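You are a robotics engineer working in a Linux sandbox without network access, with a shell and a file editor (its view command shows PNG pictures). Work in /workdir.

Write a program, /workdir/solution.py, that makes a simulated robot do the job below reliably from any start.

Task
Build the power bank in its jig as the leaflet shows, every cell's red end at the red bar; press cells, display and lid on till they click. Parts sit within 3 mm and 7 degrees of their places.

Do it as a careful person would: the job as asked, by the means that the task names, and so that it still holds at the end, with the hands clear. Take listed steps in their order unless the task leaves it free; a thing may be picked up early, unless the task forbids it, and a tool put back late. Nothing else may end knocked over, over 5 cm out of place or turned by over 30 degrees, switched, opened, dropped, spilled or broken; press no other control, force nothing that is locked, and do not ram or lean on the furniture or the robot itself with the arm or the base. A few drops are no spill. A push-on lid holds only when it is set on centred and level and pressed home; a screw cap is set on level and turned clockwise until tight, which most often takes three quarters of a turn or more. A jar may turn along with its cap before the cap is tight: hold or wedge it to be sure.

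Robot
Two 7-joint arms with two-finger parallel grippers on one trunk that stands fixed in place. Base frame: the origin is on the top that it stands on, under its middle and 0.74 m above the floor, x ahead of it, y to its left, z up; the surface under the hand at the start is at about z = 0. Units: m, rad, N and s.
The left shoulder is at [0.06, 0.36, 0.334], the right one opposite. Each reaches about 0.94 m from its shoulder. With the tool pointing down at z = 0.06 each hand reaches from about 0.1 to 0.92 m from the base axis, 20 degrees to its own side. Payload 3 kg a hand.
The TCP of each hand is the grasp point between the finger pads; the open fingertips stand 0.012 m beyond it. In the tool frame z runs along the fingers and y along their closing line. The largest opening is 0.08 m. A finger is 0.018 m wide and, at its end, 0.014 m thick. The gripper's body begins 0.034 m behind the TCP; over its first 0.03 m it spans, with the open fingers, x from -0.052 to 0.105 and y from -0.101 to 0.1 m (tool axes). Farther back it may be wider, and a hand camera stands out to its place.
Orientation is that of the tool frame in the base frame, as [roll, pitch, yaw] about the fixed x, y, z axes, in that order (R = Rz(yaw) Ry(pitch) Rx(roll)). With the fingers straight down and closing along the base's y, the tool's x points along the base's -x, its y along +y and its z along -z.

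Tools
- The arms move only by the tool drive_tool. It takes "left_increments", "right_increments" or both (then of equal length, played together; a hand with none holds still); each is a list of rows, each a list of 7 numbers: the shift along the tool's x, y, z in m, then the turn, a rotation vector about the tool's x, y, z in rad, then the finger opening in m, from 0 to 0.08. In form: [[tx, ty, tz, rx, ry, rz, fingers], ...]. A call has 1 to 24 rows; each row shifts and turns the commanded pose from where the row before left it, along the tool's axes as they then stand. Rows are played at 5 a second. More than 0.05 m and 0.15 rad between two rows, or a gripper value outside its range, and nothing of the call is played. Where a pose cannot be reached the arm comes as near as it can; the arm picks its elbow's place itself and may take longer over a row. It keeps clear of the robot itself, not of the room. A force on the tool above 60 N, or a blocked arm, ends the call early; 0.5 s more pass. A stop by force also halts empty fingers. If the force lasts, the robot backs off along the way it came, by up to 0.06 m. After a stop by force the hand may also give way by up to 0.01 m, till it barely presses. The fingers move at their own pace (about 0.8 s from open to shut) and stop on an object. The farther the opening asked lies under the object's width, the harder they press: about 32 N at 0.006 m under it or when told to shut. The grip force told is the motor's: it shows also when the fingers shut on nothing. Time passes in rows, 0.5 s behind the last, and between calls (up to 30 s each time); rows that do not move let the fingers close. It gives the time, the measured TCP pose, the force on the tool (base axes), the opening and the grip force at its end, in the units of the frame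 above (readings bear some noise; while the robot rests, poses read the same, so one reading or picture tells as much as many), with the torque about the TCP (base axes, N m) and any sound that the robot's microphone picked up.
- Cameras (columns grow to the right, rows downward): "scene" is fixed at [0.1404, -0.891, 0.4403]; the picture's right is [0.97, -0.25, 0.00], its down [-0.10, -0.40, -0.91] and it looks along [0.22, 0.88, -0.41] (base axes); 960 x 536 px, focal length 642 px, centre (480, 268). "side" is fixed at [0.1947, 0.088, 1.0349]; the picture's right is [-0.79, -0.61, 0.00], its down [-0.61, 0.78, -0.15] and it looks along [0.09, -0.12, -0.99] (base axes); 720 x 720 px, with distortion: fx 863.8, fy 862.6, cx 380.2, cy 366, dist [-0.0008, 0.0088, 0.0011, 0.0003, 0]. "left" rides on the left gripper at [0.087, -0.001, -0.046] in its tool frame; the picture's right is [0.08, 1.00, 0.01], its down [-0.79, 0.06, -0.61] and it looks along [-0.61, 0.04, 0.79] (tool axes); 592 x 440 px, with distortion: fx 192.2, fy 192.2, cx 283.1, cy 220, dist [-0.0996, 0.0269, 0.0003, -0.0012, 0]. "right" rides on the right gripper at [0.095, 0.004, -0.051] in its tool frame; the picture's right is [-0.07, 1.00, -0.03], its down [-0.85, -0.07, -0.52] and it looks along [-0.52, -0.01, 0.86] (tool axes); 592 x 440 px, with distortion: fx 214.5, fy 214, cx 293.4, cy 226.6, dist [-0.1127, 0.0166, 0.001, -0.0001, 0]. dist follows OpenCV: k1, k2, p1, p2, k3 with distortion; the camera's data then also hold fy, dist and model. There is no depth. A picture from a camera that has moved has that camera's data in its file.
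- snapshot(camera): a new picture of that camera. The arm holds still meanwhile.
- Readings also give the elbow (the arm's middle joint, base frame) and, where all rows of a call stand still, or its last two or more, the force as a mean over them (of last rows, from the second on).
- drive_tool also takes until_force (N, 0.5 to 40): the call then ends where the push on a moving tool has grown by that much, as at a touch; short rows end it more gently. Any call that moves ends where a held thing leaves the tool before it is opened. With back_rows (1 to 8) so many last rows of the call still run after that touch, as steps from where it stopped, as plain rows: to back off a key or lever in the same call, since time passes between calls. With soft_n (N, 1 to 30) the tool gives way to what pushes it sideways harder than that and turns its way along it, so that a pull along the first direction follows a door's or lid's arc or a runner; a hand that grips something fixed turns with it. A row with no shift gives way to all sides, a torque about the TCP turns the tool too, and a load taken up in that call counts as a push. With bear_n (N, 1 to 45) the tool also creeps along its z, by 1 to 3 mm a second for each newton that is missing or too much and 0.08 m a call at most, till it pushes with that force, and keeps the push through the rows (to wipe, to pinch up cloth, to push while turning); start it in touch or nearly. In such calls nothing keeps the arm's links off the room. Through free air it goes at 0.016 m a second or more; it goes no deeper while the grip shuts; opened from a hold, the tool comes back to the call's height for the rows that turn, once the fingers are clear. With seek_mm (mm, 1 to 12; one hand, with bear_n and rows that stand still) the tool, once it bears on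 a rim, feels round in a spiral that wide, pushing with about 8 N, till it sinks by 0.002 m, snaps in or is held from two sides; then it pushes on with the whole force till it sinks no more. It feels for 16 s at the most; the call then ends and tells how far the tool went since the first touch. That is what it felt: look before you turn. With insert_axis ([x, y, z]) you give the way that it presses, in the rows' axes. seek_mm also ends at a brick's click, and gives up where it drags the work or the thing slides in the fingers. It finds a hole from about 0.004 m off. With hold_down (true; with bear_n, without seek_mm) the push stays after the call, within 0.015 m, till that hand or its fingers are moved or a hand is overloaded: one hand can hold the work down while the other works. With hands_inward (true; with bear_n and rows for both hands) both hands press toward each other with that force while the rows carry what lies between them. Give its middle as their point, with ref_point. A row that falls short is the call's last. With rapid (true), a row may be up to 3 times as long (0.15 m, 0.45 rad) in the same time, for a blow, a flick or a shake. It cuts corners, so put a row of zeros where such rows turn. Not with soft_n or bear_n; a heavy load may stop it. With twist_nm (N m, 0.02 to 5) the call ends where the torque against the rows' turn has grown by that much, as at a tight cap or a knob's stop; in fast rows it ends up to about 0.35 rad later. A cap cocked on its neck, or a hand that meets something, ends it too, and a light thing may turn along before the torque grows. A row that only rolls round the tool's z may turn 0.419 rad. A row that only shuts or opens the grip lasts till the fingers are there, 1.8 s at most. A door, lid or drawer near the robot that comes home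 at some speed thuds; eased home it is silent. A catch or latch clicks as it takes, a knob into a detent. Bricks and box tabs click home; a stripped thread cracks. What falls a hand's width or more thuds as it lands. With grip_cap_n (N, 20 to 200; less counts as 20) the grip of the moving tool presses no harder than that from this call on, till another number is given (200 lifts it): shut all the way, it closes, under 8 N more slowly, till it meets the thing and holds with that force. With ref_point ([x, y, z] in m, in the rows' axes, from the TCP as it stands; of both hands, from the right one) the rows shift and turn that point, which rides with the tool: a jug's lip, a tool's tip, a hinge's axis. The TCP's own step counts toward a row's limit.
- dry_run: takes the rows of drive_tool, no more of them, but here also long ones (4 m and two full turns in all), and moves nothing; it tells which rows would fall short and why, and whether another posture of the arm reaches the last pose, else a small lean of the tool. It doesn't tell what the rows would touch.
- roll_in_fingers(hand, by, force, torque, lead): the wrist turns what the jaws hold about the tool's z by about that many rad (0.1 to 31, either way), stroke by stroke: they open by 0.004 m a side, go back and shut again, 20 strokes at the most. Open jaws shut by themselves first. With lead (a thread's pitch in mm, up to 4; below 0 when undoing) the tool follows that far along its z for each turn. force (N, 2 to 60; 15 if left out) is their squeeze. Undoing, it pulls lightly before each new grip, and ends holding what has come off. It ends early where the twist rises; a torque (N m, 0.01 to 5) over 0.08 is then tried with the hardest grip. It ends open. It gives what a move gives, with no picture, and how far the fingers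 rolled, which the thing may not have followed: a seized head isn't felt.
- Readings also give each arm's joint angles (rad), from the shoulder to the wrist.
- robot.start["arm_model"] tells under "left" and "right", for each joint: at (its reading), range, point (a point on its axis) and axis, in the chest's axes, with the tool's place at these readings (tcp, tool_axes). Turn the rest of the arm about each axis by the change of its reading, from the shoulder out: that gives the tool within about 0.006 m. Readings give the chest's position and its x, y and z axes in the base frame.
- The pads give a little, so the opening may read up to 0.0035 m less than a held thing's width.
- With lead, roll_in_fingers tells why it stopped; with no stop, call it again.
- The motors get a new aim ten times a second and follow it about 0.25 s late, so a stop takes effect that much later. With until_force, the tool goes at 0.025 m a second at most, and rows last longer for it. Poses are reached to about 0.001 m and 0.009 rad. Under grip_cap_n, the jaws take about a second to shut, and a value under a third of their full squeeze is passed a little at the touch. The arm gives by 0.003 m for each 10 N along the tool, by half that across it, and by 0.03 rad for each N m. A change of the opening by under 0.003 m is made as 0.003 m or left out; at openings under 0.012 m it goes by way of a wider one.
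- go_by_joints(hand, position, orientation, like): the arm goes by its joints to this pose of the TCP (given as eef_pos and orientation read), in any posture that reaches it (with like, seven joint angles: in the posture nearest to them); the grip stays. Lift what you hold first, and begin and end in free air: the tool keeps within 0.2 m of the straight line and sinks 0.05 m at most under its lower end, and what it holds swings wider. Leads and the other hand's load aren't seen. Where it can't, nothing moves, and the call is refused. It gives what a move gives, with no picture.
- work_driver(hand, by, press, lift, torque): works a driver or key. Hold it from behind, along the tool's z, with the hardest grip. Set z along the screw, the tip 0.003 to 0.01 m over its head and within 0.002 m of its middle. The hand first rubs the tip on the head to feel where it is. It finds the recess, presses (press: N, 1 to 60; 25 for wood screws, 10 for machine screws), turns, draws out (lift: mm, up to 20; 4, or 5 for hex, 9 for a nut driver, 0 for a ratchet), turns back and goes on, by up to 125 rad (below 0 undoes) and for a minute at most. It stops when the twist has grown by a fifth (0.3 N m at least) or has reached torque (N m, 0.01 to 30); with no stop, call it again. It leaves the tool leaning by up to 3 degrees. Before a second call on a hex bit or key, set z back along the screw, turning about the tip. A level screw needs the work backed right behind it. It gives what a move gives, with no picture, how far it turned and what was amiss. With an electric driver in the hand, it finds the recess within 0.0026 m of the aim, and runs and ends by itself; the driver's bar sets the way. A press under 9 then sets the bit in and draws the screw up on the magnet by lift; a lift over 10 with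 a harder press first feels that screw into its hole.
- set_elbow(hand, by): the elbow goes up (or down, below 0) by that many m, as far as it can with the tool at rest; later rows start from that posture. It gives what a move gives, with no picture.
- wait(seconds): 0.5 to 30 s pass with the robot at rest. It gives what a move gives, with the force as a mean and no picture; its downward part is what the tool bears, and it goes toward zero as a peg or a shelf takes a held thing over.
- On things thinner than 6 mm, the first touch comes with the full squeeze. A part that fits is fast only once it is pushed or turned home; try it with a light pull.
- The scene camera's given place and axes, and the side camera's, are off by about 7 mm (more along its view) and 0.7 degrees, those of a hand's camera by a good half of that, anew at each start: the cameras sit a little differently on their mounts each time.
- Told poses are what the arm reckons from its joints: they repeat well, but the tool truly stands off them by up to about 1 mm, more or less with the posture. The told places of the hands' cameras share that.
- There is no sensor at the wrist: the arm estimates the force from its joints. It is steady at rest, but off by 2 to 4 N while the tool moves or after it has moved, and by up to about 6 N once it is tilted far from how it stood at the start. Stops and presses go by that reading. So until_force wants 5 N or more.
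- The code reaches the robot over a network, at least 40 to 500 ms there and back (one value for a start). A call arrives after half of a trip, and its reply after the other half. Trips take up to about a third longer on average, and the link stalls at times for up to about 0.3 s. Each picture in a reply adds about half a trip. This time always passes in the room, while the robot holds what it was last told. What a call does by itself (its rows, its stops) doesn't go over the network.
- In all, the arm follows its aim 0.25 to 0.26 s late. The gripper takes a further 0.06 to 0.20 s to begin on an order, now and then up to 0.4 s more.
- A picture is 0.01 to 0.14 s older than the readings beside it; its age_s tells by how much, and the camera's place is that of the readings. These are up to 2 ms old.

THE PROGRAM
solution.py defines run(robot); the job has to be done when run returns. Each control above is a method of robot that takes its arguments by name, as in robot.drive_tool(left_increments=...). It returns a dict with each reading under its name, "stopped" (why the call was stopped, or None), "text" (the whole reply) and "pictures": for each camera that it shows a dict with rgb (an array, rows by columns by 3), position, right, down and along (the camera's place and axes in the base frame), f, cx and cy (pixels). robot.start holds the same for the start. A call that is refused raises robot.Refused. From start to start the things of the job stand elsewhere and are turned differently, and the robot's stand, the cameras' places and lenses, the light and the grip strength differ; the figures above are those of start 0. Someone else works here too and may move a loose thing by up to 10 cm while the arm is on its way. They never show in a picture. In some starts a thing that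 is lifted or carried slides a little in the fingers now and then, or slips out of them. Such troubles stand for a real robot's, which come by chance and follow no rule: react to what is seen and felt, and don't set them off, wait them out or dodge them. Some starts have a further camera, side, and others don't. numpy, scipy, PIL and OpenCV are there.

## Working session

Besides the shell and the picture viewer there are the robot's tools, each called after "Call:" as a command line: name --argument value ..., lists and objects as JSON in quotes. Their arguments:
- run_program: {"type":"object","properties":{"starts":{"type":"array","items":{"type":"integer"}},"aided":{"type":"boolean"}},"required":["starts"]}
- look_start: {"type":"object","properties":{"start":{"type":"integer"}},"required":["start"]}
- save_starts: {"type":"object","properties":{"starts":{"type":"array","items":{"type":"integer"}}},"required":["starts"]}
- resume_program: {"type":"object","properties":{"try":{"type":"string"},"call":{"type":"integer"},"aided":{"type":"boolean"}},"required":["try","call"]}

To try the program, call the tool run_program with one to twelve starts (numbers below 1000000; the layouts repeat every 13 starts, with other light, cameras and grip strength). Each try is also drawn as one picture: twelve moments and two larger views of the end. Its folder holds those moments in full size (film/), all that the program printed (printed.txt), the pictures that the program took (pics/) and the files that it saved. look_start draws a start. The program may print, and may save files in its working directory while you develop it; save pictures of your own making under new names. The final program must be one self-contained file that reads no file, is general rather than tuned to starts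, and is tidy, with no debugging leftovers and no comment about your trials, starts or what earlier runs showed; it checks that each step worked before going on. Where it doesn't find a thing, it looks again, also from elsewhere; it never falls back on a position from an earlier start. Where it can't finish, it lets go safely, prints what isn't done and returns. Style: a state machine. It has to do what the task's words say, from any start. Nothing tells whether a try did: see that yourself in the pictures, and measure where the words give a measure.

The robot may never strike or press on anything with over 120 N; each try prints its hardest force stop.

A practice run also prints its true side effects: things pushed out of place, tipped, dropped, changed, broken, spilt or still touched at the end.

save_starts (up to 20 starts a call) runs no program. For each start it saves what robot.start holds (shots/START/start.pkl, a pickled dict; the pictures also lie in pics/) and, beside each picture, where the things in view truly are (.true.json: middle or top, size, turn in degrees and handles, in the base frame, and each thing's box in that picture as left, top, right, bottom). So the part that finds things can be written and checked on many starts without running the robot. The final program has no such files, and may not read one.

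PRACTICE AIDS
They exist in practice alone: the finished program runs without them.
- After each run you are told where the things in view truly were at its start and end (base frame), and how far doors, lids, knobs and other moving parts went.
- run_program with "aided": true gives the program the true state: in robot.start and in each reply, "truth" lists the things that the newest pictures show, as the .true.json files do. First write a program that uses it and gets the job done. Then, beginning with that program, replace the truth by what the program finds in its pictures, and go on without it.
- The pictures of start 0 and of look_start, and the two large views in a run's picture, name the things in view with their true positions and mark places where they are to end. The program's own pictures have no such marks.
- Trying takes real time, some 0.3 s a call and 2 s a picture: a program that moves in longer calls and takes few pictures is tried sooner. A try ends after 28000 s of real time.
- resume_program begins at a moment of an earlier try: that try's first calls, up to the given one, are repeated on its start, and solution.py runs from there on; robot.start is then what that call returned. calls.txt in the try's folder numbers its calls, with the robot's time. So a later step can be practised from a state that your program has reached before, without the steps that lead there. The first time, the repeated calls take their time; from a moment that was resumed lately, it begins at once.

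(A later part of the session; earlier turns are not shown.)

```bash
cd /workdir && ls . src dev && cat mk.sh && wc src/*
```

```text
.:
dev
mk.sh
pics
runs
shots
solution.py
src
start0
tab.py
v

dev:
L.sh
ba0.py
ba1.py
cal004.pkl
cams004.pkl
dims.py
ed.py
hook.py
lab.py
m0.py
p1.py
p2.py
prof.py
src_013
src_017
src_018
sum.py
t1.py
t10.py
t11.py
t12.py
t13.py
t14.py
t15.py
t16.py
t17.py
t18.py
t19.py
t2.py
t20.py
t3.py
t4.py
t5.py
t6.py
t7.py
t8.py
t9.py
tracks.pkl
vlib.py
x1.py
x2.py
x3.py
x4.py
xlib.py

src:
a_head.py
b_shapes.py
c_vision.py
d_find.py
e_arm.py
f_bench.py
g_job.py
#!/bin/bash
# ./mk.sh [until] [resume state file]   -> dev solution;   ./mk.sh final -> clean solution
cd /workdir
if [ "$1" = final ]; then cat src/*.py > solution.py; else cat src/*.py dev/hook.py > solution.py; echo "UNTIL=${1:-99}; RESUME='$2'" >> solution.py; [ -n "$3" ] && cat $3 >> solution.py; fi
python -c "exec(open('solution.py').read())" && wc -l solution.py
   73   244  1782 src/a_head.py
  342  2175 15362 src/b_shapes.py
  390  2512 20369 src/c_vision.py
  198  1304 10429 src/d_find.py
  155   804  7295 src/e_arm.py
  245  1974 14657 src/f_bench.py
  495  2715 24455 src/g_job.py
 1898 11728 94349 total
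```

```bash
cd /workdir && cp -r src dev/src_019 && cat src/g_job.py
```

```text
# ------------------------------------------------------------------------------------------- the job

# Places of the camera for the left hand (x, y, yaw, pitch); those of the right hand mirror them.
OVERVIEW = [(370, 370, 0, 0.45), (370, 210, 0, 0.45), (370, 50, 0, 0.45), (220, 20, -0.9, 0.45),
            (200, 130, -0.6, 0.55), (300, 250, 0, 0.58), (300, 380, 0, 0.58)]
ORBIT = [(0.5, 0), (0.5, 0.5), (-0.5, 0.5), (-0.5, 0), (-1.5, 0), (-1.5, 0.5), (-2.5, 0.3), (-2.5, 0)]
CLOSE_UP = [(0, -50), (0, 50), (1, 40), (1, -30), (2, -50), (2, 50)]    # quarter turns, place along the jig
OVERVIEW_HEIGHT = 260
HEIGHTS = (70, 140, 230, 330)   # at which a hand may cross the bench
NEAR = np.array([0.1, 0.1, 0.1, 3])     # poses whose columns differ by less count as one
# Where a part is tried in its seat, one place after another.
PECKS = [(0, 0), (0, -0.7), (0, 0.7), (0.7, 0), (-0.7, 0), (0.7, -0.7), (-0.7, 0.7), (0.7, 0.7), (-0.7, -0.7),
         (0, -1.6), (0, 1.6), (1.6, 0), (-1.6, 0)]
FIRMEST = 46    # N
PATIENCE = 22   # fresh starts and setbacks that one step may take


def squared(hold, grip, scale):
    """A part's pose in tool axes once the pads have turned it square and pushed it to the middle."""
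    across = hold[:3, :3] @ grip.across
    pivot = carry(hold, scale * np.array(grip.at) + 3 * Z)
    return pose(pivot * (1, 0, 1), turn_between(across, np.sign(across[1]) * Y)) @ pose(-pivot) @ hold


def nearest_same(kind, target, to):
    """Of the poses that leave a part as it is at the target, the one that is turned least from another."""
    if kind in ("cell", "button", "reflector"):
        axis = 1 if kind == "cell" else 2
        return nudged(to, np.r_[target[:3, 3] - to[:3, 3], turn_between(to[:3, axis], target[:3, axis])])
    return min((target @ same for same in SAME.get(kind, SPINS[:1])), key=lambda T: np.linalg.norm(difference(T, to)[3:]))


class Job:
    """The state machine: each state is a method that returns the next one."""

    def __init__(self, robot):
        self.robot = robot
        self.arms = [Arm(robot, name) for name in ("right", "left")]
        self.bench = Bench(self.arms)
        self.steps = list(STEPS)
        self.part = self.move = self.hold = self.aside = self.last_seen = None
        self.effort = self.pecks = self.presses = 0
        self.felt_home = False
        self.tried, self.looked_under = [], []

    def run(self):
        state = self.start
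        while state:
            try:
                state = state()
            except (Setback, self.robot.Refused) as trouble:
                print(f"Setback: {trouble}")
                self.effort += 1
                last = state in (self.give_up, self.finish)
                state = None if last else self.recover if self.effort < PATIENCE else self.give_up

    # Getting about

    def arc(self, start, goal, height, outward):
        """Stops from one pose to another at some height: straight up and across, or out along the fingers and round."""
        legs = []
        for end in (start, goal):
            away = -end[:3, 2] if outward else Z
            free = pose(away / away[2] * max(0, self.bench.level + HEIGHTS[0] - end[2, 3])) @ end
            ahead = np.clip(440 - backed(free, WRIST_BACK)[0, 3], 0, outward)
            legs.append([end, free, pose((ahead, 0, max(0, self.bench.level + height - free[2, 3]))) @ free])
        return legs[0][1:] + legs[1][::-1]

    def way(self, arm, goal, then=None):
        """Stops that take the hand and what it holds to a pose, clear of everything; None if there are none."""
        points = hand_points(arm.opening)
        held = self.part if self.hold is not None and arm is self.arm else None
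        if held:
            points = np.r_[points, carry(self.hold, skin(held.scale * held.shape.solids, 8))]
        for outward in (0, 170, 70):
            for height in HEIGHTS:
                stops = self.arc(arm.aim, goal, height, outward)
                needed = min(8, self.bench.clearance(carry(stops[0], points), held) - 1)
                if all(self.bench.clearance(carry(T, points), held) > needed for T in arm.between(stops[0], stops[1:-1], 30, 0.25)):
                    if arm.reaches(*stops, *([] if then is None else self.arc(goal, then, HEIGHTS[0], outward))):
                        return stops
                    break
        return None

    def go(self, goal, arm=None, **options):
        arm = arm or self.arm
        stops = self.way(arm, goal)
        if not stops:
            raise Setback(f"the {arm.name} hand has no clear way")
        arm.drive(*stops[:-1], *arm.between(stops[-2], [goal], 8)[-5:], stride=45 if self.hold is None else 30, **options)
        if np.linalg.norm(difference(arm.pose, goal) * (1, 1, 1, 100, 100, 100)) > 5 and "out of reach" not in arm.text:
            arm.aim = arm.pose
            arm.drive(goal, **options)

    def park(self, arm):
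        place = tool_pose((370, 460 * arm.side, 380), -arm.side * np.pi / 2)
        if np.linalg.norm(difference(arm.aim, place)) > 5:
            self.go(place, arm)

    def use(self, arm):
        self.park(self.arms[arm is self.arms[0]])
        self.arm = arm
        if arm.twisted:
            self.go(tool_pose((400, 280 * arm.side, 330)))
            arm.untwist()

    def look_from(self, eye, yaw, pitch=0.4):
        """A picture from a place, or from as near to it as the hand gets."""
        arm = self.arm
        inward = unit((300 * X - eye) * (1, 1, 0))
        for higher, aside, turn in itertools.product((0, 50, 120), (0, 40, 80, 140), (0, 0.8, -0.8, 1.6, -1.6)):
            tool = arm.eye_at(eye + higher * Z + aside * inward, yaw + turn, pitch)
            if arm.strain(tool) < 1 and arm.span(tool) > 215 and self.bench.clearance(carry(tool, hand_points(WIDEST))) > 8:
                if stops := self.way(arm, tool):
                    arm.drive(*stops, rest=1)
                    return arm.look()
        raise Setback("no place to look from")

    def look_round(self, place, yaw):
        """Pictures of a place from both sides."""
        side = carry(pose(turn=yaw * Z), 70 * Y)
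        eyes = [np.r_[place[:2], self.bench.level + 145] + way * side for way in (1, -1)]
        return [self.look_from(eye, yaw) for eye in sorted(eyes, key=lambda eye: np.linalg.norm(eye - self.arm.aim[:3, 3]))]

    # What the states share

    @property
    def step(self):
        return self.steps[0]

    @property
    def base(self):
        return next(thing for thing in self.bench.parts if thing.kind == self.step.base)

    @property
    def seat(self):
        if self.aside is not None:
            return self.aside
        return self.base.pose @ pose(self.bench.scale * np.array(self.step.at))

    @property
    def seated_tool(self):
        """The tool's pose when the part that it holds is in its seat."""
        return nearest_same(self.part.kind, self.seat, self.move.place @ self.hold) @ inverse(self.hold)

    @property
    def yaw(self):
        return self.arm.coordinates(self.arm.aim)[6]

    def overview(self, arm):
        """Pictures of the arm's half of the bench, from other places at each new attempt."""
        self.use(arm)
        shift = np.r_[circle(30)[5 * self.effort % 12], -40] if self.bench.jig else 0
        return [self.look_from(np.array([x, y * arm.side, OVERVIEW_HEIGHT]) + shift, yaw * arm.side, pitch)
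                for x, y, yaw, pitch in OVERVIEW]

    def refit_assembly(self, views):
        """The shell has some play in the jig and takes the other parts along; the board has some of its own."""
        for thing in self.bench.built:
            if thing.kind in ("shell", "board"):
                before = thing.pose
                fit(thing, views, stiffness((0.3, 0.3, 0.01), (1e-4, 1e-4, 0.005)), others=self.bench.parts, reaches=(2, 1.5, 1.5))
                for other in self.bench.built[1:] if thing.kind == "shell" else ():
                    other.pose = thing.pose @ inverse(before) @ other.pose

    def sight(self, part, views, span):
        """Fits a resting part to fresh pictures. Tells whether they, and the newest above all, bear it out."""
        others, expected, rated = self.bench.parts, part.pose, []
        for reach, count in ((span, 5), (3.5 * span, 10)):
            part.pose = expected
            slide(part, views, lattice((reach, count), (reach, count), (span / 2, 1), (0, 0), (0, 0), (span / 80, 1)), others)
            fit(part, views, stiffness((3, 3, 3), (0.1, 0.1, 0.1)), others=others, reaches=(3, 2, 1.5))
            part.pose = levelled(part)
            fit(part, views, stiffness((3, 3, 3), (1e-4, 1e-4, 0.1)), others=others, reaches=(1.5, 1.5))
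            rated.append((min(agreement(part, views, others)[0], 2 * agreement(part, views[-1:], others)[0]), part.pose))
            if rated[0][0] > 0.65:
                break
        share, part.pose = rated[-1] if rated[-1][0] > rated[0][0] + 0.1 else rated[0]
        return share > 0.4

    def off_seat(self, part):
        """How far a part's corners are from their places, sideways and upward."""
        off = part.corners() - part.at(nearest_same(part.kind, self.seat, part.pose)).corners()
        return np.linalg.norm(off[:, :2], axis=1).max(), off[:, 2].max()

    def in_seat(self, part):
        sideways, upward = self.off_seat(part)
        return sideways < 2.5 and upward < (9 if part.kind == "cell" else 3.5 if part.kind in PRESSES else 2.2)

    def moves(self, part):
        return moves(self.bench, self.arms, part, self.seat, LEANS if self.aside is None else ROUGH_LEANS)

    def choose_move(self):
        """Picks the best way to take the part to its seat that hasn't just gone wrong. Tells whether there is one."""
        for move in self.moves(self.part):
            if not any(move.arm is old.arm and np.allclose(move.pick / NEAR, old.pick / NEAR, atol=1) for old in self.tried):
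                self.use(move.arm)
                if self.way(move.arm, move.pick, then=move.place):
                    self.move = move
                    self.tried.append(move)
                    return True
        return False

    def measure_hold(self):
        """Looks at the part in the fingers. A small one counts as slid only once it has touched too soon."""
        if not self.holding():
            raise Setback(f"the {self.part.kind} isn't in the fingers")
        view = self.arm.look()
        steady, slid = (self.part.at(view.tool @ self.hold) for _ in range(2))
        axes, lever = view.tool[:3, :3], slid.pose[:3, 3] - carry(view.tool, (TIP - 3) * Z)
        fit(steady, [view], stiffness((0.4, 0.3, 0.01), (1e-4, 1e-4, 0.01), axes), reaches=(1.5, 1.5))
        slide(slid, [view], np.array([np.r_[np.cross(turn * axes[:, 1], lever) - (down + 2) * Z, turn * axes[:, 1]]
                                      for down, turn in lattice((6, 12), (min(0.2, 10 / slid.radius), 8))]))
        fit(slid, [view], stiffness((0.4, 0.3, 1), (1e-4, 0.03, 0.01), axes), reaches=(2, 1.5, 1.5))
        plain = agreement(slid, [view])[0] > max(agreement(steady, [view])[0] + 0.2, 0.45)
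        self.part.pose = (slid if plain and (self.pecks or slid.radius > 90) else steady).pose
        self.hold = inverse(view.tool) @ self.part.pose

    def holding(self):
        return self.hold is not None and max(0.3, self.width - 4) < self.arm.gap < self.width + 2.5

    @property
    def width(self):
        return self.part.scale * self.move.grip.width

    def let_go(self):
        arm = self.arm
        self.part.pose, self.hold = arm.pose @ self.hold, None
        arm.drive(opening=max(self.width, arm.gap) + 2 * LET_GO, rest=2)
        arm.drive(raised(arm.aim, 6), raised(arm.aim, 22), stride=6)

    @property
    def clicked(self):
        return any(arm.clicked for arm in self.arms)

    def bear_down(self):
        """Pushes ever harder, without drifting sideways, till a step after the click or up to the firmest push."""
        arm, start = self.arm, self.arm.pose
        for _ in range(20):
            clicked, step = self.clicked, np.clip((FIRMEST - arm.force[2]) / 6, 1.2, 2.5)
            stopped = arm.feel(pose((*difference(start, arm.pose)[:2] / 2, -step)) @ arm.aim, stride=1.3)
            if stopped or arm.force[2] > (10 if clicked else FIRMEST):
                return

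    def choose_aside(self):
        """Picks a free place for the part in hand. Tells whether there is one."""
        for self.aside in itertools.islice(self.bench.free_places(self.part), 8):
            if self.way(self.arm, raised(self.seated_tool, 20)):
                return True
        self.aside = None
        return False

    def lose(self):
        """Strikes off the part in hand, which isn't where it should be."""
        self.bench.loose.remove(self.part)
        self.last_seen, self.tried = self.part.middle, []
        return Setback(f"the {self.part.kind} isn't where it was")

    # The states

    def start(self):
        for arm in self.arms:
            x, y, z = arm.aim[:3, 3]
            arm.drive(raised(arm.aim, max(0, 330 - z)), tool_pose((410, y, 340)), opening=WIDEST)
        return self.survey

    def survey(self):
        bench, views, rigs = self.bench, [], [arm.rig for arm in self.arms]
        for arm in self.arms:
            views += self.overview(arm)
            for yaw, pitch in ORBIT:
                arm.drive(arm.eye_at(310 * X, yaw * arm.side, pitch, 240), rest=1)
                views.append(arm.look())
            balance_colours(arm.rig, views)
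        calibrate_by_landmarks(views, rigs)
        bench.plan = Plan(views, bench.level + 10)
        bench.find_fixtures(bench.plan)
        bench.loose = []
        bench.find_jig(bench.plan)
        if not bench.jig:
            raise Setback("the jig isn't in sight")
        calibrate_by_edges([bench.jig], views, rigs)
        bench.measure()
        bench.find_parts(bench.plan)
        for arm in self.arms[::-1]:
            self.use(arm)
            for quarters, along in CLOSE_UP:
                tool = tool_pose(bench.jig.place((along, 0, 62)), heading(bench.jig.pose[:3, 1]) - arm.side * quarters * np.pi / 2)
                views.append(self.look_from(carry(tool, arm.rig.camera[:3, 3]), arm.coordinates(tool)[6], 0))
        calibrate_by_edges([thing for thing in bench.parts if thing.kind in ("jig", "shell", "lid", "board")], views, rigs)
        bench.measure()
        for thing in bench.parts:
            thing.pose = levelled(thing)
        return self.next_step

    def next_step(self):
        bench, self.aside, self.felt_home = self.bench, None, False
        self.effort += 1
        if not self.steps or self.effort > PATIENCE:
            return self.give_up if self.steps else self.finish
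        wanted = [thing for thing in bench.loose if thing.kind == self.step.kind]
        if not wanted or self.last_seen is not None:
            return self.search
        for self.part in filter(self.in_seat, wanted):
            if self.presses < 2:
                return self.check
        for self.part in bench.in_the_way(wanted[0].at(self.seat)):
            if self.part not in wanted:
                return self.make_room
            wanted = [self.part]
        for self.part in sorted(wanted, key=lambda thing: next((move.cost for move in self.moves(thing)), 99)):
            if self.choose_move():
                return self.approach
        return self.make_room

    def make_room(self):
        """Lays a part that is in the way or hard to grip on a free place; failing that, a thing that crowds it."""
        wanted, seat = self.part, self.seat

        def suits(thing):
            return thing.kind != self.step.kind or any(moves(self.bench, self.arms, thing, seat, LEANS[:3]))

        gaps = {thing: thing.distances(wanted.corners()).min() for thing in self.bench.loose if thing.kind in STABLE}
        for self.part in sorted(gaps, key=lambda thing: (thing is not wanted, gaps[thing])):
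            for self.aside in itertools.islice(self.bench.free_places(self.part, suits), 5 * int(gaps[self.part] < 35)):
                if self.choose_move():
                    return self.approach
        self.tried, self.presses = [], 0
        raise Setback(f"no hand gets at the {wanted.kind}")

    def search(self):
        """Looks for a missing part: where it was last seen, then all over the bench, then under what may cover it."""
        bench, place, self.last_seen = self.bench, self.last_seen, None
        if place is not None:
            self.use(max(self.arms, key=lambda arm: arm.side * place[1] + 100 * (arm is self.arm)))
            eyes = np.c_[place[:2] + circle(75)[::3], np.full(4, bench.level + 200)]
            bench.find_parts(Plan([self.look_from(eye, self.arm.easy_yaw(place)) for eye in eyes], bench.level + 10))
            return self.next_step
        bench.plan = Plan([view for arm in self.arms for view in self.overview(arm)], bench.level + 10)
        bench.loose = [thing for thing in bench.loose if agreement(thing, bench.plan.views, bench.parts)[0] > 0.25]
        bench.find_parts(bench.plan)
        if any(thing.kind == self.step.kind for thing in bench.loose):
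            return self.next_step
        for self.part in bench.loose:
            if self.part.kind == "lid" and self.part not in self.looked_under:
                self.looked_under.append(self.part)
                self.last_seen = self.part.middle
                return self.make_room
        bench.doubted = []
        raise Setback(f"no {self.step.kind} is in sight")

    def approach(self):
        arm, part, planned = self.arm, self.part, self.part.pose

        def confirmed_pick(span):
            expected = part.at(part.pose)
            if not self.sight(part, views, span):
                self.bench.doubted.append(expected)
                raise self.lose()
            return nearest_same(part.kind, part.pose, planned) @ inverse(planned) @ self.move.pick

        views = self.look_round(part.middle, arm.coordinates(self.move.pick)[6])
        back = part.scale * (part.shape.high[2] - self.move.grip.at[2]) + 4
        self.go(backed(confirmed_pick(4), back + 3), opening=opening_for(self.move.grip, part.scale), rest=2)
        views.append(arm.look())
        self.move = self.move._replace(pick=confirmed_pick(1))
        arm.home_in(backed(self.move.pick, back), [TIP * Z], 0.8)
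        return self.grasp

    def grasp(self):
        arm, part, move = self.arm, self.part, self.move
        arm.feel(move.pick, stride=3, until_force=TOUCH + 2)
        if np.linalg.norm(difference(arm.pose, move.pick)[:3]) > 2:
            raise Setback(f"the fingers met something beside the {part.kind}")
        arm.drive(opening=0, rest=2)
        tool = arm.look().tool
        self.hold = squared(nearest_same(part.kind, inverse(tool) @ part.pose, move.hold), move.grip, part.scale)
        if not self.holding():
            raise Setback(f"the fingers didn't close on the {part.kind}")
        arm.drive(raised(arm.aim, 16), stride=4)
        self.pecks = self.presses = 0
        return self.bring

    def bring(self):
        self.go(raised(self.seated_tool, self.step.entry + 15 if self.aside is None else 20), rest=1)
        self.measure_hold()
        return self.insert if self.aside is None else self.lay_aside

    def lay_aside(self):
        self.arm.drive(raised(self.seated_tool, 6), stride=5)
        self.arm.feel(raised(self.seated_tool, -2), stride=1, until_force=TOUCH)
        self.let_go()
        return self.next_step

    def insert(self):
        """Lowers the part till it touches. If that is too soon, it is lifted and tried a little to one side."""
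        arm, part, step = self.arm, self.part, self.step
        tool = pose(self.seat[:3, :2] @ PECKS[self.pecks % len(PECKS)]) @ raised(self.seated_tool, self.move.drop)
        depth = max(step.entry * part.scale - self.move.drop, 0) + 1.5
        over = raised(tool, depth)
        arm.home_in(over, part.at(self.hold).corners(), 0.4)
        for force in (TOUCH, 2 * TOUCH):
            arm.feel(raised(arm.aim, tool[2, 3] - force / TOUCH - arm.aim[2, 3]), stride=1.5, rest=1, until_force=force)
            left = arm.pose[2, 3] - tool[2, 3]
            if left < step.slack or left < 0.55 * depth and (self.pecks > 8 or self.clicked):
                self.let_go()
                part.pose, self.felt_home = nearest_same(part.kind, self.seat, part.pose), left < 2.5
                return self.press if part.kind in PRESSES else self.check
            if left > 0.55 * depth:
                break
        arm.drive(raised(arm.aim, over[2, 3] - arm.aim[2, 3]), stride=3)
        self.pecks += 1
        if self.pecks % 5 == 0:
            raise Setback(f"the {part.kind} doesn't go in")
        return self.bring

    def press(self):
        """Presses the part till it clicks, if it rests no higher than one that is set on well."""
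        arm, part = self.arm, self.part
        self.presses += 1
        for at, gap in PRESSES[part.kind]:
            tool = min((tool_pose(carry(self.seat, part.scale * np.array(at)) + TIP * Z, heading(way * self.seat[:3, 0]))
                        for way in (1, -1)), key=lambda tool: abs(arm.coordinates(tool)[6] - self.yaw) + 9 * (arm.strain(tool) > 1))
            arm.drive(opening=gap, rest=1)
            self.go(raised(tool, 14))
            touched = arm.feel(raised(tool, -5), stride=2, until_force=TOUCH)
            if touched and self.in_seat(part.at(raised(self.seat, arm.pose[2, 3] - tool[2, 3] - 1))):
                self.bear_down()
            left = arm.pose[2, 3] - tool[2, 3]
            arm.drive(raised(tool, max(left, 9)), raised(tool, 25), stride=7)
            self.felt_home = -2.5 < left < 2.8 and (self.clicked or self.presses > 1 and left < 0.5)
            if self.felt_home and left < 1.3:
                break
        return self.check

    def check(self):
        """Sees whether the part sits in its place. One that was felt to go home needs less proof."""
        part, bench = self.part, self.bench
        views = self.look_round((self.seat[:3, 3] + bench.jig.middle) / 2, self.yaw)
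        self.refit_assembly(views)
        part.pose = seat = nearest_same(part.kind, self.seat, part.pose)
        fit(part, views, stiffness((0.5, 0.5, 0.3), (0.01, 0.01, 0.01)), others=bench.parts, reaches=(2, 1.5, 1.5))
        if agreement(part, views, bench.parts)[0] < (0.15 if self.felt_home else 0.55):
            part.pose = raised(seat, 3)
            if not self.sight(part, views, 6):
                raise self.lose()
        if not self.in_seat(part):
            raise Setback(f"the {part.kind} sits askew")
        if part.kind in PRESSES and not self.felt_home:
            return self.press if self.presses < 2 else self.next_step
        has_play = part.kind in ("shell", "board")
        part.pose = pose((*part.pose[:2, 3], seat[2, 3]), heading(part.pose[:3, 0]) * Z) if has_play else seat
        bench.loose.remove(part)
        bench.built.append(part)
        self.steps.pop(0)
        self.effort, self.presses, self.tried = 0, 0, []
        for arm in self.arms:
            arm.clicked = False
        return self.next_step

    def recover(self):
        """Gets clear after a setback and finds the state to go on from."""
        arm = self.arm
        if self.hold is not None and not self.holding():
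            self.let_go()
            if self.aside is None and self.off_seat(self.part)[0] < 8:
                return self.check
            self.lose()
        arm.drive(raised(arm.aim, 20), stride=5)
        if self.hold is None:
            return self.next_step if self.bench.loose or self.bench.built else self.survey
        if self.aside is None:
            self.refit_assembly(self.look_round(self.bench.jig.middle, self.yaw))
            if self.pecks > len(PECKS) and self.part.kind in STABLE:
                self.choose_aside()
        return self.bring

    def give_up(self):
        print("Not done:", ", ".join(step.kind for step in self.steps))
        if self.holding():
            if self.choose_aside():
                self.go(raised(self.seated_tool, 20))
            self.arm.feel(raised(self.arm.aim, self.bench.level + TIP - self.arm.aim[2, 3]), stride=1.5, until_force=TOUCH)
            self.let_go()
        return self.finish

    def finish(self):
        self.park(self.arm)


def run(robot):
    Job(robot).run()
```

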